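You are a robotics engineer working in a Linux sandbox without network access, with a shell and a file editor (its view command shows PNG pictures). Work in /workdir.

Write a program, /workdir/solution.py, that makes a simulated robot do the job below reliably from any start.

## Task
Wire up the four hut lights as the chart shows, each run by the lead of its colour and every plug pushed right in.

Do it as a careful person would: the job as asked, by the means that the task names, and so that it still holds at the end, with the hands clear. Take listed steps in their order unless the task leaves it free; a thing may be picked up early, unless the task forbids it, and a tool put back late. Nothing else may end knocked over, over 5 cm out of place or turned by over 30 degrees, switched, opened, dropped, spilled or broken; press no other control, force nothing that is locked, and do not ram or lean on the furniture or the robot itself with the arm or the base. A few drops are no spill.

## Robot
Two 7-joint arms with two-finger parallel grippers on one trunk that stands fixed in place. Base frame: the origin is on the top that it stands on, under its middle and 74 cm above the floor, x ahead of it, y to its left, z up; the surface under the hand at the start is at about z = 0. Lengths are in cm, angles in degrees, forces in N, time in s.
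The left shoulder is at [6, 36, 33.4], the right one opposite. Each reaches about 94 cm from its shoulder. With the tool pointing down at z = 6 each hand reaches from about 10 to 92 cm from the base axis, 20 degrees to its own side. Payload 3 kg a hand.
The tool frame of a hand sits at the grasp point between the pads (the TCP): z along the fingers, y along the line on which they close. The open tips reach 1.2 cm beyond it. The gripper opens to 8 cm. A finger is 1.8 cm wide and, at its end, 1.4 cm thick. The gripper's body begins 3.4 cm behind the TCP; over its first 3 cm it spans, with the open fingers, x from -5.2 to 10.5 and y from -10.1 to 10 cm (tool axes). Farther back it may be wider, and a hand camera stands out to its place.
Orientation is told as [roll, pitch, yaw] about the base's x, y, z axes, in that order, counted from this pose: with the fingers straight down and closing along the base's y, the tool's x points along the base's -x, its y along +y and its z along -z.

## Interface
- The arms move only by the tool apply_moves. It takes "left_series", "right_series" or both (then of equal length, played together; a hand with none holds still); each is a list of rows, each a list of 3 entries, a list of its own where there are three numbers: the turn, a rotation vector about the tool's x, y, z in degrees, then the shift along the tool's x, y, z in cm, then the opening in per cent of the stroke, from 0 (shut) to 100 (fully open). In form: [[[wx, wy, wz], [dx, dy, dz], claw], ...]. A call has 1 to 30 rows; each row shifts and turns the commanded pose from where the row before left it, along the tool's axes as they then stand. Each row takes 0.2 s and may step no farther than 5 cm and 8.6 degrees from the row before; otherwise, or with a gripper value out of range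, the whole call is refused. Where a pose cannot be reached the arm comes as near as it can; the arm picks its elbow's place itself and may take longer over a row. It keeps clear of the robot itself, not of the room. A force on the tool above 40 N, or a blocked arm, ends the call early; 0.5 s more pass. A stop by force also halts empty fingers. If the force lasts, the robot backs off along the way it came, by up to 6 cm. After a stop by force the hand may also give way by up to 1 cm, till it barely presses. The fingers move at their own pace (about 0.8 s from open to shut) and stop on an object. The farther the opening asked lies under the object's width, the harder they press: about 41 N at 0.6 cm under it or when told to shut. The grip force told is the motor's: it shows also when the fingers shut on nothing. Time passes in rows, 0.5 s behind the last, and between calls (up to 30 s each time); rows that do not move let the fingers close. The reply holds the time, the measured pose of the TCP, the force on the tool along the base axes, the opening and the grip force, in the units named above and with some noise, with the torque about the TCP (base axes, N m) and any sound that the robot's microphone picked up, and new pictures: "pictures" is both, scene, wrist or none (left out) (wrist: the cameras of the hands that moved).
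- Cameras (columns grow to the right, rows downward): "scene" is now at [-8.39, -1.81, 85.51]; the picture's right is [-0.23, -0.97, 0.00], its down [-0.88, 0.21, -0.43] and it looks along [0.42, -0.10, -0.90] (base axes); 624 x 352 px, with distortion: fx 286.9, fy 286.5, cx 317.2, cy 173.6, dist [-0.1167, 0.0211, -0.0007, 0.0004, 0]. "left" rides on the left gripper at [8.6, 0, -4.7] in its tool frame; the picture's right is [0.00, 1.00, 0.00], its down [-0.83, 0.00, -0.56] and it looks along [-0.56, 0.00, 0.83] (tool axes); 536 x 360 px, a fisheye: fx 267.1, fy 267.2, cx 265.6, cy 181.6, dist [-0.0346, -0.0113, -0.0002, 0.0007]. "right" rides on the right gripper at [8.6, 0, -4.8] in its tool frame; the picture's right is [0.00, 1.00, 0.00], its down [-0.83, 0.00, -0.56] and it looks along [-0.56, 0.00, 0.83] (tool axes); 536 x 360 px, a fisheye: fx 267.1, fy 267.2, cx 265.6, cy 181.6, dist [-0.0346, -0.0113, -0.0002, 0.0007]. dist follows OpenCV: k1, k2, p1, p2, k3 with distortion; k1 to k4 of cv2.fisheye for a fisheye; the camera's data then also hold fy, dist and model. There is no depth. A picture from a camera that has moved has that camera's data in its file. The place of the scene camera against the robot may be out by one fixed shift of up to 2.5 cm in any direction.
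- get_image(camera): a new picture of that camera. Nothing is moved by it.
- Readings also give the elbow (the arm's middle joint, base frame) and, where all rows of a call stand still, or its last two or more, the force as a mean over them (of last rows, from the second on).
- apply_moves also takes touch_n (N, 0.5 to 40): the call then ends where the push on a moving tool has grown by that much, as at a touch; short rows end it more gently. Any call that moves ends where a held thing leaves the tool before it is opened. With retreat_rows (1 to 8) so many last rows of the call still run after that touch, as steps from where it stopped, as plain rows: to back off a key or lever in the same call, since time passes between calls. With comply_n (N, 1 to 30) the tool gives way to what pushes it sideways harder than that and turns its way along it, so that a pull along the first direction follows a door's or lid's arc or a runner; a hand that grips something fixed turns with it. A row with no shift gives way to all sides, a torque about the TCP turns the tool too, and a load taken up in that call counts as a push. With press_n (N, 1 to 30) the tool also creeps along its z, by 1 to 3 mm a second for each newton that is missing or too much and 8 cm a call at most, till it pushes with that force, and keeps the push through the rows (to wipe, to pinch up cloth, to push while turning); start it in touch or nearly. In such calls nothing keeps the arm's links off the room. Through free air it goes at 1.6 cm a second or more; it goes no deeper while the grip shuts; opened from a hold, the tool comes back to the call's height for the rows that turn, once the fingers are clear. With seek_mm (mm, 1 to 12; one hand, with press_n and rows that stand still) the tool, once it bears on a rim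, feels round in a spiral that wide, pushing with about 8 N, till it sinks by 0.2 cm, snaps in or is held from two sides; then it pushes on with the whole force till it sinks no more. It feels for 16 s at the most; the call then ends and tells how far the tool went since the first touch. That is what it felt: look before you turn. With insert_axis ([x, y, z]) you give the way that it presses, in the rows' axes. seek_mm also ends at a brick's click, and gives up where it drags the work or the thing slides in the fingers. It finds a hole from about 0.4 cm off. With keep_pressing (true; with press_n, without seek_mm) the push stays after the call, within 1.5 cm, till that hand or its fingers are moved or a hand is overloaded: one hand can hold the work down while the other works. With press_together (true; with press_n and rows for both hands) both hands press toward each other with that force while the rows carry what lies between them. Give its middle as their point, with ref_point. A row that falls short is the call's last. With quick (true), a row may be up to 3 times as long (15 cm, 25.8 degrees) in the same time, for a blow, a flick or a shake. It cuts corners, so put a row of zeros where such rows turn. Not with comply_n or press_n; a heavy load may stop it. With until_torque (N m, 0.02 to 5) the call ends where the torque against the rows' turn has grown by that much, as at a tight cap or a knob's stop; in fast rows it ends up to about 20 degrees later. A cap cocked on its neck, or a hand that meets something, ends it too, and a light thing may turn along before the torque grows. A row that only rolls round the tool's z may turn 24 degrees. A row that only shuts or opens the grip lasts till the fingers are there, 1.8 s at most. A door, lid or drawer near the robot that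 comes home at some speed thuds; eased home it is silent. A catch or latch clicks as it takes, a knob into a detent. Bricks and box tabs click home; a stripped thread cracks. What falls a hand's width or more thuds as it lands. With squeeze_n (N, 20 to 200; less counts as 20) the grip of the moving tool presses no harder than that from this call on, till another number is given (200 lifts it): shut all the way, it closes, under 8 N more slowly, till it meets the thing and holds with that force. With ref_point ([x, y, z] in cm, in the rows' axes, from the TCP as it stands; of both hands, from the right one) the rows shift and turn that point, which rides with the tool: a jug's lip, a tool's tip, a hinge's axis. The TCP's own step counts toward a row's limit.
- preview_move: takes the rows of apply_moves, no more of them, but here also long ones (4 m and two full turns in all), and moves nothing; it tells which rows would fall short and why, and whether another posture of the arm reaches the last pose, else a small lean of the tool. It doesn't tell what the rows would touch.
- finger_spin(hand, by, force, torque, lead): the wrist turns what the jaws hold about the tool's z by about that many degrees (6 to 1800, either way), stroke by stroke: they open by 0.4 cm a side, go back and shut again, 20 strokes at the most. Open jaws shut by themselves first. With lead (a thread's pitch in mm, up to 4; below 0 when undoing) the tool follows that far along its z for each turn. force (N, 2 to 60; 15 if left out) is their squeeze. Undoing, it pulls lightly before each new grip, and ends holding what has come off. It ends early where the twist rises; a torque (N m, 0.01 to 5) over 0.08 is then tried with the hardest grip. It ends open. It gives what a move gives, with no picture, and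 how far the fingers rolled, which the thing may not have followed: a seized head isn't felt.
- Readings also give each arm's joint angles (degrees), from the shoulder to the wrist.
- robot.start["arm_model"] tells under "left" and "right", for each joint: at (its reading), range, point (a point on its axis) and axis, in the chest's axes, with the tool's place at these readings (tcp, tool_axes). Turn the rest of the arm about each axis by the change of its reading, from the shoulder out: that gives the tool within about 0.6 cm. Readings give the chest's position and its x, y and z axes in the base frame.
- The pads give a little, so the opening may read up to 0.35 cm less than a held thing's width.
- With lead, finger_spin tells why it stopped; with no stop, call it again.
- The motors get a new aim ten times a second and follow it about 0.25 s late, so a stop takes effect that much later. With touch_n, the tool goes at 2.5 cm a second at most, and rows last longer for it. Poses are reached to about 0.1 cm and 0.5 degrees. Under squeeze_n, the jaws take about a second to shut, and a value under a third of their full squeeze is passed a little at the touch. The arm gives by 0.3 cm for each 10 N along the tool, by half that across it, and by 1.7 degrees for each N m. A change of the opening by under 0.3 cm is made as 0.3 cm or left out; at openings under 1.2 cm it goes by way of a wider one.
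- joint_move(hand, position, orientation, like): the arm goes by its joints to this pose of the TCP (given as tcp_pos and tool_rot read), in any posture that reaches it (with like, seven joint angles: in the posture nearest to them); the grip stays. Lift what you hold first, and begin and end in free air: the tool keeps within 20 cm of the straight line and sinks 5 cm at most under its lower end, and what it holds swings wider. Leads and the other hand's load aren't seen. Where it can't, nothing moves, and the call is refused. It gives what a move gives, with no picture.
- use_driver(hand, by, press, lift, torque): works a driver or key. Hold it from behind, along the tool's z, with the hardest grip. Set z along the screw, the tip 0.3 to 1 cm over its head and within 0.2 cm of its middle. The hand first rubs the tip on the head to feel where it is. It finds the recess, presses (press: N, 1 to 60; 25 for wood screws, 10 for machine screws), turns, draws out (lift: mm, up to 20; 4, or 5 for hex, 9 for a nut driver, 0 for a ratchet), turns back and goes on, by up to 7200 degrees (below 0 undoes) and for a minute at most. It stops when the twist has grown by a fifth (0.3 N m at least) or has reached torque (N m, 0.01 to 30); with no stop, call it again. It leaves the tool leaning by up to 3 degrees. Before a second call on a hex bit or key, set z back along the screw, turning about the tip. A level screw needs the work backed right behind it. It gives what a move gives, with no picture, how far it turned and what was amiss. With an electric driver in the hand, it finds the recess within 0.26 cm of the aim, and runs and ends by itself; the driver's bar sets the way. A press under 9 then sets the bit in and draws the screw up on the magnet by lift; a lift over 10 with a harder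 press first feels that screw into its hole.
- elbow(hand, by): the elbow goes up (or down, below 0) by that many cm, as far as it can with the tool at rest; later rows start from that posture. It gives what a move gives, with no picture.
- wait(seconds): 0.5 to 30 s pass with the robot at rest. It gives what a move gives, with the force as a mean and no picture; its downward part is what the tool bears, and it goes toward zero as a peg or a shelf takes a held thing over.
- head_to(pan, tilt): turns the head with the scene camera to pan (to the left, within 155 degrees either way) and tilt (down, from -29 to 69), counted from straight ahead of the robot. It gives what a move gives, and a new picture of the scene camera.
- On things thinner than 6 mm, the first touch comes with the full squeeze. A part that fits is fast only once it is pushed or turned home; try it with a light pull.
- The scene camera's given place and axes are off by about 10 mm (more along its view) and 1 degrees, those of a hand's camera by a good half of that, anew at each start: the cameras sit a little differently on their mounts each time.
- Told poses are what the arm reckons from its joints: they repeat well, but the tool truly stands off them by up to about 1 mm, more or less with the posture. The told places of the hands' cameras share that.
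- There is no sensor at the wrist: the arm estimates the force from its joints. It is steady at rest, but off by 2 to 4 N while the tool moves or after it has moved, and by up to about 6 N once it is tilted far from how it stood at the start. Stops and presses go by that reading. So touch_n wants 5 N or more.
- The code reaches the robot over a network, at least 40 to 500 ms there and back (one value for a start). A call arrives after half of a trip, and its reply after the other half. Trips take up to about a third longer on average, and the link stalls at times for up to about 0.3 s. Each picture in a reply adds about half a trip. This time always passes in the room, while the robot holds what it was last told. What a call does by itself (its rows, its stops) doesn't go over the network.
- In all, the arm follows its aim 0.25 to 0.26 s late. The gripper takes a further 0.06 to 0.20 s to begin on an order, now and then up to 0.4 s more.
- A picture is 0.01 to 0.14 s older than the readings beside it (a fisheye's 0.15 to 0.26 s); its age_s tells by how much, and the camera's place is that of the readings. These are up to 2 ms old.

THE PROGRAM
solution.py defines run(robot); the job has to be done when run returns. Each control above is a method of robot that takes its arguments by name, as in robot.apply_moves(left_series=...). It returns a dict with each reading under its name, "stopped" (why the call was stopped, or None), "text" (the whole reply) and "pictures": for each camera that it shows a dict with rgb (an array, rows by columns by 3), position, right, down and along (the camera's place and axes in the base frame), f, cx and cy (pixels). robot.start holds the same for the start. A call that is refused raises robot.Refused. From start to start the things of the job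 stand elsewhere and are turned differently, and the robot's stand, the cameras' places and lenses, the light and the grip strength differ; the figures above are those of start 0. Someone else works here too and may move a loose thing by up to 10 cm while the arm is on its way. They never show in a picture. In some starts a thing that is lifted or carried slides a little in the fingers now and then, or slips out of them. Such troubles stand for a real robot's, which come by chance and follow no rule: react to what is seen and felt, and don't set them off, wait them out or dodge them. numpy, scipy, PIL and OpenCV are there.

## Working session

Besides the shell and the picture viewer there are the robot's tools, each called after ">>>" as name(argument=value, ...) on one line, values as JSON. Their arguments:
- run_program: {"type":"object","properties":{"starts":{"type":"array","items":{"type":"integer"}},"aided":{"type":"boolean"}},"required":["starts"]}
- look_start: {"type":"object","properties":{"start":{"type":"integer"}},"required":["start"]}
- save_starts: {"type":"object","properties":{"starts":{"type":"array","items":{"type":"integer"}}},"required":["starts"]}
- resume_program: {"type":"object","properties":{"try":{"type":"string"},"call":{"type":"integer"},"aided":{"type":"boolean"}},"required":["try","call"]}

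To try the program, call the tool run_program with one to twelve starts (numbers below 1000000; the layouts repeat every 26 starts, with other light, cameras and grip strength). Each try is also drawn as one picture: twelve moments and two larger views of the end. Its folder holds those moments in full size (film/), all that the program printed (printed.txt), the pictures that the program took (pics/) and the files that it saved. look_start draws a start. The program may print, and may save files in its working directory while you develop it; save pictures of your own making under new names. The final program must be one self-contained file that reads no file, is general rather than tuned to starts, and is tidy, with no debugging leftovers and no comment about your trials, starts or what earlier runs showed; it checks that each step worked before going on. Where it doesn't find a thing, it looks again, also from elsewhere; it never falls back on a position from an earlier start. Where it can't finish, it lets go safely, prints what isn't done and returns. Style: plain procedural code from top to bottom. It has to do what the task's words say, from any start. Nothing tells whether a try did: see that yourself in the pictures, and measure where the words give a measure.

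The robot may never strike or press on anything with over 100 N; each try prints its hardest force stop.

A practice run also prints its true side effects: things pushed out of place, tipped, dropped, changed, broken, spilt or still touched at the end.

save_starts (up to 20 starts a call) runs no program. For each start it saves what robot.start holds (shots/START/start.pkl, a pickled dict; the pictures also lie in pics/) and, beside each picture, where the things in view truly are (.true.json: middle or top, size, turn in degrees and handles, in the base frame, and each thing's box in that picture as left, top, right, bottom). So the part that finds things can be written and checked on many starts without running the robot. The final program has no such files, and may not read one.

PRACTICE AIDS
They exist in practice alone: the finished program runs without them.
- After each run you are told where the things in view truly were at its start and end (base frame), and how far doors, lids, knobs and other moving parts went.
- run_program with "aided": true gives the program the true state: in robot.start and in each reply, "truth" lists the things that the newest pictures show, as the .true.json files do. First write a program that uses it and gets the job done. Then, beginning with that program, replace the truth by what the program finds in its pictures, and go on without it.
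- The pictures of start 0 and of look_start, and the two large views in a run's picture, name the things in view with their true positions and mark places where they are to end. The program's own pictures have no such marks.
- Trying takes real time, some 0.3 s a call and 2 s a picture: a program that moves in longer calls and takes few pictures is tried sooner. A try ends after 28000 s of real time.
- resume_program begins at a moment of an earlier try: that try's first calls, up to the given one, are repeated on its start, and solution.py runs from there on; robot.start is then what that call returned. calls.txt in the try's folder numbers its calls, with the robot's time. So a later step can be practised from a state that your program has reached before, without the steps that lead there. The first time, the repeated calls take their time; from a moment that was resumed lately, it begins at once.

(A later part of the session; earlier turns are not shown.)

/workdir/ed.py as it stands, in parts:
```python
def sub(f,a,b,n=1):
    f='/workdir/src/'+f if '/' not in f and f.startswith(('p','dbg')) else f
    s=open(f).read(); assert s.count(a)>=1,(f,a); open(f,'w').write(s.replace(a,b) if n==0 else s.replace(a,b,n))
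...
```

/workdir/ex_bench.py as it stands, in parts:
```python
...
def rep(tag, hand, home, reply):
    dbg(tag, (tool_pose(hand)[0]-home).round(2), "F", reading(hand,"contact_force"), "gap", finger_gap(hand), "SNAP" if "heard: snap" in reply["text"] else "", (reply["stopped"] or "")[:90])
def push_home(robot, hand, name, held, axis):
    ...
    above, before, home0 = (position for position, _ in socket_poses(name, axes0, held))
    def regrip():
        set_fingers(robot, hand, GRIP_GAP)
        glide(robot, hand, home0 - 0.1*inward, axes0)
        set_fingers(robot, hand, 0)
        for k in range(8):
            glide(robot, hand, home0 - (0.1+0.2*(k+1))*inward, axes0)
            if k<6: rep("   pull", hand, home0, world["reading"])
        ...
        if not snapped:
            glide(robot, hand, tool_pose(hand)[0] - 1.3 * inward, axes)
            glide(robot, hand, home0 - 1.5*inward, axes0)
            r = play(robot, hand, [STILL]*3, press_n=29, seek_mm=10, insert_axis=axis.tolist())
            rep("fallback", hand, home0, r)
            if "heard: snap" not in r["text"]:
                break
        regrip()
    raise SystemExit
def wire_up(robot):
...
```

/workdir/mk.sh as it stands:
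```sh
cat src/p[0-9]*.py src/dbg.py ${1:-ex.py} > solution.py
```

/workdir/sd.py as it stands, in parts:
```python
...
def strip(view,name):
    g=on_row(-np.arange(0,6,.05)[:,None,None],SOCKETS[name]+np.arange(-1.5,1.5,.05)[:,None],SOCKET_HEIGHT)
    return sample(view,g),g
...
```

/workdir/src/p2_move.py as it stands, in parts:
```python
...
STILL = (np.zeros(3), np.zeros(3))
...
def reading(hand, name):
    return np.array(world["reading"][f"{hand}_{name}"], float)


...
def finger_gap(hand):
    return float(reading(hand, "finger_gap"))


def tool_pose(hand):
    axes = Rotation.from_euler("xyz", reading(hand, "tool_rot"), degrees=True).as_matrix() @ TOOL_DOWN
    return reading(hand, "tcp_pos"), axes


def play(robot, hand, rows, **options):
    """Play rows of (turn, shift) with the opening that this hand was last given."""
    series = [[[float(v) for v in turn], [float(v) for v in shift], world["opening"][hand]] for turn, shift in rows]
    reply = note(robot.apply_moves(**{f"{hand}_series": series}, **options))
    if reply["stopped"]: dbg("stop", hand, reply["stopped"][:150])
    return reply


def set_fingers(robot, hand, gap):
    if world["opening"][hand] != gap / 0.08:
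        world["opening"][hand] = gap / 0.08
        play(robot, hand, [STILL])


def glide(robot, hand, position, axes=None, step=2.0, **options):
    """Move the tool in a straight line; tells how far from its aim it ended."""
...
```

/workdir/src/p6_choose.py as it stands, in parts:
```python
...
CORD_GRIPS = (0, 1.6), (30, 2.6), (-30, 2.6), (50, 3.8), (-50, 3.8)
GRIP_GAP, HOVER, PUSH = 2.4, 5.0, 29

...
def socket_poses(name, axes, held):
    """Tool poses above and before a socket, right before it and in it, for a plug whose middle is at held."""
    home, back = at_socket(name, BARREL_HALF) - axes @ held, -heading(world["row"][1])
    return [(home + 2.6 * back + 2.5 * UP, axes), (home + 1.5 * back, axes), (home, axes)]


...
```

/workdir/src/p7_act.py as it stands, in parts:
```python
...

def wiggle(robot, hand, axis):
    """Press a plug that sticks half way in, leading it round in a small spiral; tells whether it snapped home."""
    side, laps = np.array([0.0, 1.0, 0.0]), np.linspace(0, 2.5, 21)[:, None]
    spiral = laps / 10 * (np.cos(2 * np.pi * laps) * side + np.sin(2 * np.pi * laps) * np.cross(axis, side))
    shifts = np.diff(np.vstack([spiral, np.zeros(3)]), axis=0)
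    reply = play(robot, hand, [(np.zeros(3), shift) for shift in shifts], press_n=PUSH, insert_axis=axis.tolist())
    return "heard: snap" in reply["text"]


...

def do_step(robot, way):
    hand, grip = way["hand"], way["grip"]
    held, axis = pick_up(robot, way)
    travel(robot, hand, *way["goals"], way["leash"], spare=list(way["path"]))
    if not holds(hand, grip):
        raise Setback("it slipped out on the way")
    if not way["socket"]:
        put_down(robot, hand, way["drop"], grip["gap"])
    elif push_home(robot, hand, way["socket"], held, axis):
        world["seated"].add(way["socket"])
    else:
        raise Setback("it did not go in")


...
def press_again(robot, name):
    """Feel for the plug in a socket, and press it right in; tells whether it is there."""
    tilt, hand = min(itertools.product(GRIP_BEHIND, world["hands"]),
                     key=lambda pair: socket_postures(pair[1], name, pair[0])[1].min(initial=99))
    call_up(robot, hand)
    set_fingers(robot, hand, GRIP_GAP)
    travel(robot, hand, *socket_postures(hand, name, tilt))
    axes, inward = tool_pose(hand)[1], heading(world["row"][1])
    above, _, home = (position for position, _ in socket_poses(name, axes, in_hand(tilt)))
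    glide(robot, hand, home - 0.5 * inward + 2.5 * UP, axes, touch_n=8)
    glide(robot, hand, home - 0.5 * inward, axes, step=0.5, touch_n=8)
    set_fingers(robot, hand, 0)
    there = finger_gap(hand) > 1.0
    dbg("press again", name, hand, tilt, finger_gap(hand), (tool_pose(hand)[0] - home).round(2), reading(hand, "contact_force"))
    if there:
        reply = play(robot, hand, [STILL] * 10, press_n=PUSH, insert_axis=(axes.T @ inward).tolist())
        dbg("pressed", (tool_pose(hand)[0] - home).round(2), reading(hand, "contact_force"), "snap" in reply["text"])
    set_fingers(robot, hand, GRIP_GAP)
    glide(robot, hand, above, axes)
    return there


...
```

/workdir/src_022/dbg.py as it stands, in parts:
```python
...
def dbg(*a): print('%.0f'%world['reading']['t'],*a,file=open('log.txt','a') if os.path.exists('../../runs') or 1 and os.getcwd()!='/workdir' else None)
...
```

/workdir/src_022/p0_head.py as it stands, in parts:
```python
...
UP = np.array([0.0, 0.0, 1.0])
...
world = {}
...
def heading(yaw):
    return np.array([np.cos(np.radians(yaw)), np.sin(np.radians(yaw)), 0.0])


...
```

```bash
cd /workdir && d=$(ls -d runs/*_start181 | tail -1); grep -v " stop \|refused" $d/log.txt | cut -c1-190
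```

```text
82 mount [-0.45 -0.24  0.32 -0.19  0.5   0.31] 916 0.25
82 mount [ 0.74  0.67  1.4   1.    0.64 -0.04] 1610 0.17
82 row [34.53 -8.6   0.  ] 0.08 [0.13 0.5  0.5  0.5  0.5  0.5  0.5  0.5  0.09 0.08] [0.17 0.05 0.02 0.03 0.03 0.02 0.02 0.02 0.1  0.15]
101 TURN 0 blue [ 24.5 -24.4] -90 left IN turn 0 tilt 12 tips 0.33 cost 0.21 cpu 0.0
111 hover fit 2 0.5 [ 0.01 -0.01 -0.03] 0 0.97
117 shut 1.22 short 0.07 [ 24.46 -23.98   1.75] [ 0.   1.1 -2.3]
132 ramp 9 [-0.51  0.14  0.04] F [-0.7 -1.7 -1.2] gap 1.22  stopped in row 3 (left hand): it sank and bears again, or is held from two sides; the comm
134 ramp 12 [-0.4   0.13  0.04] F [-13.7   0.4   1.5] gap 1.22  
136 ramp 15 [0.01 0.11 0.04] F [-14.7  -0.4   2.6] gap 1.22 SNAP 
138 ramp 18 [0.01 0.11 0.04] F [-17.2  -0.1   2.9] gap 1.22  
141 ramp 21 [0.02 0.1  0.03] F [-19.8   0.3   3.3] gap 1.22  
143 ramp 24 [0.05 0.1  0.  ] F [-24.4   0.8   4.2] gap 1.22  
145 ramp 27 [ 0.21  0.11 -0.06] F [-24.1   0.6   4.4] gap 1.22  
147 ramp 30 [ 0.63  0.1  -0.03] F [-26.6   0.9   1.7] gap 1.22  
152    pull [ 0.36  0.07 -0.06] F [8.9 2.  0.3] gap 1.22  
152    pull [-0.79 -0.14  0.14] F [-0.4  1.   1.2] gap 1.22  
153    pull [-0.77  0.05 -0.03] F [-0.4  0.6  1.3] gap 1.22  
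154    pull [-0.88 -0.08 -0.05] F [-0.9  0.   1. ] gap 1.22  
155    pull [-1.11  0.02  0.06] F [-0.9 -0.4  0.8] gap 1.22  
156    pull [-1.3   0.01 -0.04] F [ 0.2 -0.7  1. ] gap 1.22  
158 === pitch 10
165 seek [-0.05  0.11 -0.37] F [-2.6 -0.6  0.6] gap 1.22  stopped in row 3 (left hand): it sank and bears again, or is held from two sides; the comm
168 align [ 0.08  0.12 -0.32] F [-10.7   0.7  -5.5] gap 1.22  
170 push 16 [ 0.11  0.12 -0.3 ] F [-16.    1.6  -5. ] gap 1.22  
173 push 22 [ 0.23  0.1  -0.27] F [-23.8   2.9  -4.1] gap 1.22  
175 push 29 [ 0.66  0.1  -0.15] F [-29.2   5.2  -1.9] gap 1.22  
180 wiggle [ 0.66  0.09 -0.15] F [-29.3   4.8  -1.7] gap 1.22  
190 fallback [0.69 0.08 0.14] F [-0.4 -2.  -1.1] gap 1.22  stopped in row 3 (left hand): it sank and bears again, or is held from two sides; the comm
```

```bash
cd /workdir && head -5 runs/024_start181/calls.txt | cut -c1-250; python - <<'EOF'
import re
for s in (181,158,174,165):
    L=open(f'runs/024_start{s}/calls.txt').read().split('\n')
    for i,l in enumerate(L):
        if 'seek' in l: print(s,l[:60],'|',L[i+1][:40], '|', L[i-1][:30])
EOF
```

```text
1 1.2 s apply_moves
2 3.7 s apply_moves
3 14.8 s apply_moves
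4 16.2 s apply_moves
5 17.9 s apply_moves
```

```bash
cd /workdir && python - <<'EOF'
import re
for s in (181,158,174,165):
    T=[float(l.split()[1]) for l in open(f'runs/024_start{s}/calls.txt') if l.strip()]
    import numpy as np
    T=np.array(T)
    for l in open(f'runs/024_start{s}/log.txt'):
        if ' seek ' in l:
            t=float(l.split()[0]); i=abs(T-t).argmin()
            print(s,'%.1f'%(T[i]-T[i-1]),re.sub(' +',' ',l.strip())[:125])
EOF
```

```text
181 10.0 473 seek green hut [-0.16 0.15 -0.2 ] 1.22 [-3.3 0.2 0.7] ['h: [0.85, 0.08, -0.18]', 'heard: snap']
181 4.8 527 seek 4 [0.47 0.1 0.05] 1.22 [-4.5 -0.3 1.2] ['ch: [1.43, 0.03, 0.06]', 'heard: snap']
181 10.9 601 seek blue hut [0.09 0.07 0.09] 1.25 [-2. 0.1 -0.7] ['h: [0.85, -0.01, 0.08]', 'heard: snap']
181 5.0 652 seek 2 [0.62 0.16 0.18] 1.22 [-0.4 -1.6 -2.9] ['uch: [1.72, 0.08, 0.2]', 'heard: snap']
181 4.5 712 seek IN [ 0.55 0.1 -0.04] 1.25 [-2.4 0. -0.9] ['ch: [1.55, 0.02, 0.01]', 'heard: snap']
181 17.3 782 seek cells [0.19 0.19 0.48] 1.25 [-2.8 0.2 0.8] ['ch: [1.37, 0.23, 0.53]']
181 19.1 808 seek cells [ 0.59 -0.2 0.05] 1.28 [-7.8 -2.8 2. ] ['h: [0.03, -0.19, 0.02]']
181 19.0 830 seek cells [0.61 0.42 0.12] 1.28 [-8.8 -5.2 -2.5] ['uch: [0.01, 0.4, 0.08]']
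181 17.3 911 seek cells [-1.26 -0.09 0.64] 1.22 [-8.8 2.1 -2.1] ['h: [0.04, -0.03, 0.61]']
181 17.4 930 seek cells [-1.2 -0.17 0.57] 1.22 [-10.7 2.1 1.5] ['h: [0.05, -0.17, 0.58]']
181 0.8 950 seek cells [-1.2 0.64 0.2 ] 1.22 [-9.1 -1.8 -2.1] ['ch: [0.01, 0.61, 0.13]']
181 10.7 1081 seek cells [ 0.66 0.08 -0.33] 1.25 [-3.2 1.5 -0.5] ['h: [1.65, 0.09, -0.42]']
181 11.0 1099 seek cells [ 0.49 0.08 -0.42] 1.22 [-2.6 -0.4 0.7] ['h: [0.27, 0.05, -0.38]']
181 10.1 1116 seek cells [ 0.53 0.08 -0.33] 1.25 [-2.4 1. 0. ] ['h: [0.21, 0.08, -0.37]']
181 9.1 1176 seek cells [ 0.66 0.09 -0.5 ] 1.25 [-2. 0.7 2.2] ['h: [1.68, 0.16, -0.45]']
181 18.5 1202 seek cells [ 0.55 0.53 -0.31] 1.25 [-9.2 -1.6 0.8] ['h: [0.29, 0.53, -0.31]']
181 18.6 1223 seek cells [ 0.55 -0.11 0.65] 1.25 [-8.1 3.8 0.7] ['ch: [0.0, -0.06, 0.68]']
181 10.9 1301 seek cells [ 0.58 0.08 -0.6 ] 1.25 [-3.5 2.2 -0.1] ['h: [1.55, 0.07, -0.56]']
181 18.4 1327 seek cells [0.48 0.53 0.23] 1.22 [-6.5 2. -2.4] ['uch: [0.2, 0.51, 0.21]']
181 18.7 1347 seek cells [ 0.5 -0.19 0.62] 1.25 [-7.6 3.5 0. ] ['ch: [0.0, -0.17, 0.62]']
181 4.3 1445 seek cells [ 0.02 0.08 -0.03] 1.25 [-1.7 -0.9 0.2] ['h: [0.91, 0.04, -0.05]', 'heard: snap']
181 5.2 1564 seek 1 [ 0.61 0.11 -0.01] 1.22 [ 0.9 -0.5 0.8] ['h: [1.44, 0.02, -0.02]', 'heard: snap']
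181 4.2 1628 seek yellow hut [ 0.03 0.11 -0.03] 1.25 [-4. 0. 0.] ['uch: [0.8, 0.05, 0.05]', 'heard: snap']
181 5.0 1704 seek 3 [0.41 0.11 0.01] 1.25 [ 4.4 -1.6 -1.2] ['h: [1.16, -0.01, 0.07]', 'heard: snap']
181 5.9 1803 seek red hut [0.48 0.08 0.03] 1.22 [-2. 1.6 1.2] ['ch: [1.41, 0.06, 0.02]', 'heard: snap']
158 4.7 472 seek green hut [ 0.12 -0.01 -0.05] 1.22 [-2.5 -1.7 1.4] ['uch: [0.8, 0.0, -0.02]', 'heard: snap']
158 5.2 531 seek 4 [-0.1 0.03 0.08] 1.22 [-0.9 -1.5 0.9] ['ch: [0.74, 0.01, 0.12]', 'heard: snap']
158 8.4 606 seek 1 [-0.09 -0.04 -0.04] 1.22 [-2. -2.1 1.6] ['ch: [0.83, -0.03, 0.0]', 'heard: snap']
158 4.4 739 seek yellow hut [ 0.08 0.02 -0.07] 1.22 [ 0.4 -2.4 2.7] ['h: [0.82, 0.07, -0.01]', 'heard: snap']
158 5.2 872 seek 3 [-0.09 -0.04 0.04] 1.22 [-2.8 -1.5 1.5] ['h: [0.79, -0.02, 0.03]', 'heard: snap']
158 10.1 946 seek red hut [-0.12 0.04 -0.05] 1.2 [-0.1 -0.8 2.4] ['h: [0.77, 0.03, -0.13]', 'heard: snap']
158 4.5 1028 seek IN [-0.12 -0. -0.01] 1.25 [-1.5 -5. 0.6] [': [0.75, -0.03, -0.03]', 'heard: snap']
158 4.4 1107 seek cells [-0.2 0. -0.03] 1.22 [ 0. -1.7 1.2] ['uch: [1.02, 0.0, 0.02]', 'heard: snap']
158 4.7 1190 seek 2 [-0.1 -0.03 0.03] 1.25 [-2.9 -2.3 1.7] ['ch: [0.73, 0.02, 0.12]', 'heard: snap']
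158 7.4 1307 seek blue hut [0.68 0.07 0.35] 1.25 [0.3 0.3 0.3] ['ch: [1.63, 0.01, 0.39]']
158 19.5 1333 seek blue hut [ 0.18 -0.33 0.09] 1.25 [-10. 0.6 -1. ] [': [0.07, -0.28, -0.02]']
158 18.5 1354 seek blue hut [ 0.15 -0.48 0.64] 1.25 [-9.6 2.7 5.6] ['ch: [0.0, -0.49, 0.62]']
158 5.1 1422 seek blue hut [0.03 0.02 0. ] 1.25 [0.2 0.3 1.5] [': [0.71, -0.01, -0.01]', 'heard: snap']
174 10.9 382 seek green hut [-0.32 -0.01 0.34] 1.22 [ 0.8 1.1 -0.6] ['h: [0.46, -0.04, 0.36]']
174 5.1 393 seek green hut [0.35 0.03 0.1 ] 1.22 [1.4 1.6 0.7] ['ch: [1.13, 0.11, 0.12]', 'heard: snap']
174 5.7 446 seek 4 [0.64 0.03 0.02] 1.22 [ 0.3 1.4 -1.5] ['ch: [1.43, 0.03, 0.05]', 'heard: snap']
174 3.5 687 seek blue hut [-0.06 0.04 0.04] 1.22 [-0.7 1.2 1.5] ['ch: [0.65, 0.06, 0.02]', 'heard: snap']
174 7.1 736 seek 2 [-0.64 0.04 0.07] 1.25 [-2. -0.3 0.8] ['ch: [0.38, 0.06, 0.05]']
174 5.8 916 seek IN [0.84 0.02 0.05] 1.22 [-1. -0.7 1. ] ['h: [1.69, -0.01, 0.03]', 'heard: snap']
174 5.6 985 seek cells [0.92 0.1 0.02] 1.25 [-1.2 0.5 -0.2] ['ch: [1.5, 0.04, -0.03]', 'heard: snap']
174 9.4 1054 seek 3 [ 0.19 0.05 -0. ] 1.25 [-2. 2.1 1.2] ['uch: [0.9, 0.03, 0.06]', 'heard: snap']
174 4.4 1116 seek red hut [0.05 0.08 0.04] 1.25 [-3.6 0.8 -2.1] ['ch: [0.71, 0.04, 0.07]', 'heard: snap']
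174 3.6 1183 seek 1 [ 0.11 -0.01 0.03] 1.25 [ 0.2 0.2 -1. ] ['ch: [0.98, -0.01, 0.0]', 'heard: snap']
174 9.9 1242 seek yellow hut [-0.46 0.06 0.44] 1.22 [ 0.1 3.7 -1.7] ['ch: [0.58, 0.04, 0.44]']
165 4.7 558 seek green hut [0. 0.08 0.02] 1.25 [-1.5 2.1 0.2] ['h: [0.78, -0.03, 0.07]', 'heard: snap']
165 9.6 617 seek 4 [0.66 0.01 0.08] 1.23 [-1.8 2.1 -1.3] ['ch: [1.36, 0.03, 0.08]', 'heard: snap']
165 3.7 849 seek blue hut [-0.28 0.04 -0.11] 1.25 [-2.9 0.7 -0.2] ['h: [0.95, 0.07, -0.04]', 'heard: snap']
165 5.8 903 seek 2 [0.73 0.04 0.08] 1.23 [-1.4 -0.6 1.5] ['uch: [1.61, 0.0, 0.02]', 'heard: snap']
165 4.2 1022 seek IN [0.19 0.08 0.04] 1.23 [ 1.2 1. -0.9] ['ch: [1.05, 0.02, 0.05]', 'heard: snap']
165 17.4 1106 seek cells [-0.79 -0.05 -0.14] 1.23 [-8.2 -2.1 -4.5] [': [0.56, -0.06, -0.16]']
165 5.2 1113 seek cells [0.71 0.03 0.18] 1.23 [-0.4 0.6 0.5] ['ch: [1.69, -0.02, 0.2]', 'heard: snap']
165 5.7 1180 seek 1 [ 0.63 0.09 -0.04] 1.23 [-2. -0.1 0.8] ['h: [1.31, 0.01, -0.01]', 'heard: snap']
165 17.4 1295 seek yellow hut [-0.51 0.01 -0.35] 1.25 [-7. 9. 1.5] [': [0.51, -0.04, -0.31]']
165 4.7 1302 seek yellow hut [-0.01 0.09 -0.13] 1.25 [-2.3 1.9 2.2] ['ch: [0.84, 0.09, 0.01]', 'heard: snap']
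165 5.4 1369 seek 3 [0.22 0.08 0.02] 1.25 [ 2. -0.8 0.2] ['uch: [1.02, 0.0, 0.04]', 'heard: snap']
165 3.9 1535 seek red hut [-0.19 0.09 0.04] 1.25 [-1. 0.3 0.6] ['uch: [0.93, 0.0, 0.02]', 'heard: snap']
```

```bash
cd /workdir && python - <<'EOF'
s=open('ex_bench.py').read()
a=s.index('    def regrip():'); b=s.index('    raise SystemExit')
new='''    def relax(ax):
        f = -reading(hand,"contact_force")@inward
        if f > 4: play(robot, hand, [(np.zeros(3), -ax*0.03*f)])
    def regrip():
        set_fingers(robot, hand, GRIP_GAP)
        glide(robot, hand, home0 - 0.5*inward, axes0)
        glide(robot, hand, home0 - 0.0*inward, axes0)
        set_fingers(robot, hand, 0)
        rep("   regrip", hand, home0, world["reading"])
        glide(robot, hand, home0 - 1.6*inward, axes0, step=0.2)
        rep("   out", hand, home0, world["reading"])
    glide(robot, hand, before, axes0, step=1.2, touch_n=10)
    r = play(robot, hand, [STILL]*3, press_n=19, seek_mm=6, insert_axis=axis.tolist())
    rep("plain", hand, home0, r)
    regrip()
    for variant, e in itertools.product(("pivot", "turn"), (6, -6, 10, -10, 15, -15)):
        R = Rotation.from_euler("y", e, degrees=True).as_matrix()
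        ax = R @ axis
        pivot = held - 0.45*axis
        hd = pivot + R @ (held - pivot)
        axes = Rotation.align_vectors([inward], [axes0 @ ax])[0].as_matrix() @ axes0
        _, before, home = (position for position, _ in socket_poses(name, axes, hd))
        dbg("=== pitch", variant, e)
        glide(robot, hand, before, axes, step=1.2, touch_n=10)
        r = play(robot, hand, [STILL]*3, press_n=19, seek_mm=10, insert_axis=ax.tolist())
        rep("seek", hand, home, r)
        snapped = "heard: snap" in r["text"]
        if "it sank" in (r["stopped"] or "") and not snapped:
            if variant == "pivot":
                for k in range(4):
                    p, now = tool_pose(hand)
                    d = home - p; d -= inward*(d@inward)
                    r = play(robot, hand, [(np.zeros(3), now.T@d*1.3/6)]*6+[STILL]*3, press_n=16 if k<2 else 20, insert_axis=ax.tolist())
                    rep("align", hand, home, r)
                    snapped = "heard: snap" in r["text"]
                    if snapped: break
            else:
                p, now = tool_pose(hand)
                d = home - p
                ang = np.degrees(np.arctan(d[2]/2.65))
                tip = hd + 2.0*ax
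                w = now.T @ np.cross(UP, inward) * ang
                r = play(robot, hand, [(w/6, np.zeros(3))]*6+[STILL]*3, press_n=8, insert_axis=ax.tolist(), ref_point=tip.tolist())
                rep("turn %.1f"%ang, hand, home, r)
                snapped = "heard: snap" in r["text"]
                if not snapped:
                    r = play(robot, hand, [STILL]*8, press_n=20, insert_axis=(tool_pose(hand)[1].T@inward).tolist())
                    rep("push", hand, home, r)
                    snapped = "heard: snap" in r["text"]
            if not snapped:
                snapped = wiggle(robot, hand, ax); rep("wiggle", hand, home, world["reading"])
            relax(ax)
        if not snapped:
            glide(robot, hand, tool_pose(hand)[0] - 1.3 * inward, axes)
            glide(robot, hand, home0 - 1.5*inward, axes0)
            r = play(robot, hand, [STILL]*3, press_n=22, seek_mm=10, insert_axis=axis.tolist())
            rep("fallback", hand, home0, r)
            if "heard: snap" not in r["text"]:
                break
        regrip()
'''
open('ex_bench.py','w').write(s[:a]+new+s[b:]+"\nPUSH=20\n")
EOF
sh mk.sh ex_bench.py
```

```text
(no output)
```

>>> run_program(starts=[181])

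```text
start 181: the program ran to its end; ended at 384 s after 197 calls; force stops 1, the hardest at 40 N; side effects: blue lead b is still touched; picture: runs/026_start181/film.png
truly, at the start (base frame, cm): black lead middle [21.3, -12.9, 0.3]; black plug middle [21.2, 13.7, 0.7], turned 0.0 degrees; black plug middle [21.6, -39.5, 0.7], turned -179.0 degrees; yellow lead middle [27.7, -10.8, 0.3]; yellow plug middle [27.3, 15.6, 0.7], turned 173.0 degrees; yellow plug middle [28.0, -37.3, 0.7], turned 1.0 degrees; blue lead middle [28.9, 1.4, 0.3]; blue plug middle [31.8, 27.4, 0.7], turned -2.0 degrees; blue plug middle [24.4, -24.4, 0.7], turned -179.0 degrees; red lead middle [28.6, 2.6, 0.4]; red plug middle [23.3, 27.6, 0.7], turned -177.0 degrees; red plug middle [30.8, -21.7, 0.7], turned -23.0 degrees; green lead middle [15.6, -5.1, 0.3]; green plug middle [14.3, 21.5, 0.7], turned -3.0 degrees; green plug middle [17.0, -31.7, 0.7], turned -171.0 degrees; wiring chart middle [55.2, -3.4, 13.3], turned -88.0 degrees
truly, at the end (base frame, cm): black lead middle [21.3, -12.9, 0.3]; black plug middle [21.2, 13.7, 0.7], turned 0.0 degrees; black plug middle [21.6, -39.5, 0.7], turned -179.0 degrees; yellow lead middle [27.7, -10.7, 0.3]; yellow plug middle [28.1, -37.3, 0.7], turned -26.0 degrees; blue lead middle [29.1, 7.5, 1.0]; blue plug middle [30.8, 29.3, 0.7], turned -165.0 degrees; blue plug middle [31.6, -0.7, 2.6], turned -89.0 degrees; red lead middle [28.6, 2.9, 0.5]; red plug middle [23.3, 28.1, 0.7], turned 179.0 degrees; red plug middle [30.9, -21.7, 0.7], turned 163.0 degrees; green lead middle [15.6, -5.1, 0.3]; green plug middle [14.3, 21.5, 0.7], turned -3.0 degrees; green plug middle [17.0, -31.7, 0.7], turned -171.0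 degrees; wiring chart middle [55.2, -3.4, 13.3], turned -88.0 degrees
Not done: no plug is in red hut, yellow hut, cells, IN, 1, 2, 3, 4, green hut, blue hut.
```

```bash
cd /workdir && d=$(ls -d runs/*_start181 | tail -1); grep -v " stop \|refused" $d/log.txt | sed 's/stopped in row . (.* hand)//' | cut -c1-130
```

```text
82 mount [-0.43 -0.26  0.31 -0.13  0.54  0.28] 919 0.22
82 mount [0.73 0.7  1.33 0.99 0.62 0.03] 1559 0.17
82 row [34.53 -8.61  0.  ] 0.08 [0.14 0.5  0.5  0.5  0.5  0.5  0.5  0.5  0.09 0.09] [0.15 0.05 0.   0.02 0.03 0.02 0.02 0.02 0.04 
102 TURN 0 blue [ 24.5 -24.4] -90 left IN turn 0 tilt 12 tips 0.33 cost 0.21 cpu 0.0
112 hover fit 2 0.5 [-0.03 -0.03 -0.01] 0 0.97
118 shut 1.22 short 0.07 [ 24.45 -24.     1.71] [ 1.1 -1.  -1.7]
131 plain [-0.01  0.11  0.04] F [-1.2 -0.7 -1.4] gap 1.22 SNAP : it sank and bears again, or is held from two sides; the comm
135    regrip [-0.01  0.13 -0.03] F [-3.1  3.  -0.1] gap 1.22  
138    out [-1.59 -0.19  0.03] F [ 0.2 -0.8  0.2] gap 1.22  
138 === pitch pivot 6
143 seek [ 0.09  0.09 -0.02] F [-1.3 -0.7 -0.1] gap 1.22 SNAP : it sank and bears again, or is held from two sides; the comm
147    regrip [ 0.   0.1 -0.1] F [-0.8  2.6  0.4] gap 1.22  
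150    out [-1.58 -0.12  0.01] F [-0.6 -0.5  0. ] gap 1.22  
150 === pitch pivot -6
157 seek [0.06 0.09 0.06] F [-1.6 -0.6  0.8] gap 1.22 SNAP : it sank and bears again, or is held from two sides; the comm
161    regrip [0.03 0.09 0.  ] F [-2.3  2.2 -0.1] gap 1.25  
164    out [-1.68 -0.09 -0.03] F [-0.2  0.   1.3] gap 1.25  
164 === pitch pivot 10
170 seek [-0.32  0.14 -0.25] F [-2.9 -2.1  0.6] gap 1.25  : it sank and bears again, or is held from two sides; the comm
172 align [-0.29  0.13 -0.23] F [-15.    2.3   0.9] gap 1.25  
175 align [ 0.12  0.08 -0.02] F [-11.    4.5  -2.6] gap 1.25 SNAP 
181    regrip [ 0.05  0.07 -0.02] F [-1.9  1.8  0.3] gap 1.22  
183    out [-1.6  -0.09  0.  ] F [ 0.  -0.3  0.1] gap 1.22  
183 === pitch pivot -10
193 seek [-0.39  0.07  0.41] F [-1.  -1.7 -1.1] gap 1.22  : it sank and bears again, or is held from two sides; the comm
196 align [-0.16  0.13 -0.02] F [-13.4   3.1   7.2] gap 1.22  
198 align [ 0.28  0.09 -0.08] F [-17.7   8.9   8.6] gap 1.22 SNAP 
204    regrip [ 0.01  0.09 -0.03] F [-2.2  1.5 -1. ] gap 1.22  
206    out [-1.53 -0.07  0.02] F [-0.3 -0.1 -0.6] gap 1.22  
206 === pitch pivot 15
223 seek [-0.64  0.17 -0.65] F [-4.6  0.2 -1.5] gap 1.22  : it sank and bears again, or is held from two sides; the comm
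226 align [-0.28  0.1  -0.03] F [-15.6   1.7  -3.4] gap 1.22  
228 align [-0.22  0.1   0.08] F [-16.6   4.8  -3. ] gap 1.22  
230 align [0.18 0.08 0.1 ] F [-20.    8.3   0.1] gap 1.22 SNAP 
236    regrip [-0.11  0.09 -0.09] F [-0.6  3.9  1.3] gap 1.22  
238    out [-1.51 -0.06 -0.01] F [ 0.6 -1.7  1.5] gap 1.22  
238 === pitch pivot -15
250 seek [-0.64 -0.05  0.62] F [-1.6 -1.5 -0.3] gap 1.22  : it sank and bears again, or is held from two sides; the comm
253 align [-0.24  0.03 -0.02] F [-13.   -0.9   7.8] gap 1.22  
255 align [ 0.19  0.06 -0.05] F [-16.8   0.7   5.6] gap 1.22 SNAP 
261    regrip [-0.02  0.09  0.  ] F [-0.1 -1.  -0.3] gap 1.25  
263    out [-1.54 -0.01 -0.02] F [-1.  -2.  -0.1] gap 1.22  
263 === pitch turn 6
268 seek [ 0.07  0.12 -0.03] F [-2.2  0.2  0.4] gap 1.22 SNAP : it sank and bears again, or is held from two sides; the comm
272    regrip [-0.06  0.07 -0.03] F [-0.4  2.5  1.2] gap 1.22  
274    out [-1.57 -0.11 -0.01] F [-0.8  0.7  0.7] gap 1.22  
274 === pitch turn -6
280 seek [0.   0.08 0.18] F [-1.1  0.1 -0.8] gap 1.22 SNAP : it sank and bears again, or is held from two sides; the comm
284    regrip [-0.02  0.09 -0.15] F [ 0.2  2.8 -0.9] gap 1.25  
286    out [-1.51 -0.14  0.06] F [ 0.9 -0.9 -0.1] gap 1.25  
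286 === pitch turn 10
294 seek [-0.37  0.13 -0.42] F [-1.6  0.4  0.8] gap 1.25  : it sank and bears again, or is held from two sides; the comm
296 turn 9.0 [-0.26  0.13  0.  ] F [-6.4  0.1  1.1] gap 1.25  
299 push [ 0.22  0.12 -0.05] F [-19.6   1.7   3. ] gap 1.25 SNAP 
304    regrip [-0.07  0.09 -0.03] F [-0.3  2.   0.2] gap 1.25  
306    out [-1.61 -0.02 -0.05] F [ 0.7 -2.   0.6] gap 1.25  
306 === pitch turn -10
316 seek [-0.61  0.1   0.5 ] F [-2.   0.6  0.2] gap 1.25  : it sank and bears again, or is held from two sides; the comm
318 turn -10.6 [-0.6   0.09  0.04] F [-8.6  0.2  0.6] gap 1.25  
321 push [-0.13  0.11  0.02] F [-20.5   1.6   2.1] gap 1.25 SNAP 
326    regrip [-0.02  0.1  -0.04] F [-1.5  0.1 -1. ] gap 1.25  
328    out [-1.54 -0.05  0.04] F [-0.2 -0.8  0.3] gap 1.25  
328 === pitch turn 15
345 seek [-0.65  0.18 -0.67] F [-4.5  0.6 -1.2] gap 1.25  : it sank and bears again, or is held from two sides; the comm
347 turn 14.2 [-0.28  0.19  0.02] F [-6.7 -0.4  0.2] gap 1.25  
350 push [ 0.3   0.16 -0.02] F [-18.7   0.1   0.5] gap 1.25 SNAP 
355    regrip [-0.07  0.08 -0.06] F [-0.6  2.1 -0.4] gap 1.22  
357    out [-1.61 -0.14  0.08] F [ 0.5 -1.  -0.9] gap 1.22  
357 === pitch turn -15
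372 seek [-0.58 -0.03  0.62] F [-2.  -0.3  0.3] gap 1.22  : it sank and bears again, or is held from two sides; the comm
374 turn -13.1 [-0.66 -0.02  0.09] F [-9.2 -0.2  1.2] gap 1.22  
377 push [-0.18 -0.01  0.07] F [-19.2  -0.8   2.6] gap 1.22 SNAP 
382    regrip [-0.01  0.07 -0.02] F [1.6 2.  0.1] gap 1.22  
384    out [-1.55 -0.12 -0.01] F [-0.3 -1.8 -1.5] gap 1.22  
```

```bash
cd /workdir && grep -B2 -A2 "passed its" runs/026_start181/log.txt | cut -c1-200; grep -B3 -A1 "passed its" runs/024_start174/log.txt | cut -c1-200
```

```text
253 align [-0.24  0.03 -0.02] F [-13.   -0.9   7.8] gap 1.22  
255 align [ 0.19  0.06 -0.05] F [-16.8   0.7   5.6] gap 1.22 SNAP 
257 stop left stopped in row 1 (left hand): the force on the tool passed its limit at 40 N (the readings are from after the stop); the commanded pose is now the mea
261    regrip [-0.02  0.09  0.  ] F [-0.1 -1.  -0.3] gap 1.25  
263    out [-1.54 -0.01 -0.02] F [-1.  -2.  -0.1] gap 1.22  
360 shut 1.22 short 0.10 [ 24.72 -17.79   1.61] [-0.9  2.   1.5]
382 stop left stopped in row 3 (left hand): it sank and bears again, or is held from two sides; the commanded pose is now the measured one
382 seek green hut [-0.32 -0.01  0.34] 1.22 [ 0.8  1.1 -0.6] ['h: [0.46, -0.04, 0.36]']
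386 stop left stopped in row 21 (left hand): the force on the tool passed its limit at 40 N (the readings are from after the stop); the commanded pose is now the me
386 wiggle False [-0.25 -0.03  0.31] 1.22 [-1.5  3.1  1.6]
--
649 TURN 9 blue [ 19.3 -16.7] -145 left blue hut turn 0 tilt 30 tips 0.12 cost 2.25 cpu 6.3
664 hover fit 2 0.5 [-0.02 -0.01 -0.08] 0 0.98
670 shut 1.22 short 0.06 [ 19.88 -16.21   1.61] [-1.8  0.9 -0.4]
687 stop left stopped in row 3 (left hand): the force on the tool passed its limit at 40 N (the readings are from after the stop); the commanded pose is now the mea
687 seek blue hut [-0.06  0.04  0.04] 1.22 [-0.7  1.2  1.5] ['ch: [0.65, 0.06, 0.02]', 'heard: snap']
```

```bash
cd /workdir && cat > /tmp/e2.py <<'EOF'
from ed import *
f='src/p7_act.py'
s=open(f).read()
a=s.index('def wiggle('); b=s.index('def do_step(')
new='''def straighten(robot, hand, home, axis):
    """Press a plug that sticks aslant in its socket, and lead it back into line, in ever wider rings at last.

    Tells whether it snapped home."""
    side, shares = np.array([0.0, 1.0, 0.0]), np.linspace(0, 1, 9)[:, None]
    ring = np.sin(np.pi * shares) * (np.cos(3 * np.pi * shares) * side + np.sin(3 * np.pi * shares) * np.cross(axis, side))
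    for push, radius in ((16, 0), (16, 0), (PUSH, 0), (PUSH, 0.15), (PUSH + 5, 0.25)):
        position, axes = tool_pose(hand)
        off = np.cross(axis, np.cross(axes.T @ (home - position), axis))
        rows = [(np.zeros(3), shift) for shift in np.diff(1.3 * shares * off + radius * ring, axis=0)]
        reply = play(robot, hand, rows + [STILL] * 3, press_n=push, insert_axis=axis.tolist())
        dbg("straighten", push, "snap" in reply["text"], (tool_pose(hand)[0] - home).round(2), reading(hand, "contact_force"))
        if "heard: snap" in reply["text"] or reply["stopped"]:
            break
    return "heard: snap" in reply["text"]


def push_home(robot, hand, name, held, axis):
    """Put the held plug into a socket, feeling for the hole; tells whether it snapped in."""
    inward, axes = heading(world["row"][1]), tool_pose(hand)[1]
    axes = Rotation.align_vectors([inward], [axes @ axis])[0].as_matrix() @ axes
    above, before, home = (position for position, _ in socket_poses(name, axes, held))
    for spiral, push in ((6, PUSH), (10, PUSH), (10, PUSH + 8)):
        if glide(robot, hand, before, axes, step=1.2, touch_n=10) > 0.6:
            break
        reply = play(robot, hand, [STILL] * 3, press_n=push, seek_mm=spiral, insert_axis=axis.tolist())
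        dbg("seek", name, (tool_pose(hand)[0] - home).round(2), finger_gap(hand), reading(hand, "contact_force"), [l[-22:] for l in reply["text"].split("\\n") if "heard" in l or "went" in l])
        if "heard: snap" in reply["text"] or ("it sank" in (reply["stopped"] or "") and straighten(robot, hand, home, axis)):
            set_fingers(robot, hand, GRIP_GAP)
            glide(robot, hand, above, axes)
            return True
        glide(robot, hand, tool_pose(hand)[0] - 1.7 * inward, axes)
    glide(robot, hand, above, axes)
    return False


'''
open(f,'w').write(s[:a]+new+s[b:])
sub('src/p6_choose.py','GRIP_GAP, HOVER, PUSH = 2.4, 5.0, 29','GRIP_GAP, HOVER, PUSH = 2.4, 5.0, 20')
sub(f,'[STILL] * 10, press_n=PUSH,','[STILL] * 10, press_n=PUSH + 3,')
EOF
PYTHONPATH=. python /tmp/e2.py && sh mk.sh && python -c "import solution"; python -c "
for l in (11,13,14,21,22,24,8,19): print(l, 26*8+l)"
```

```text
11 219
13 221
14 222
21 229
22 230
24 232
8 216
19 227
```

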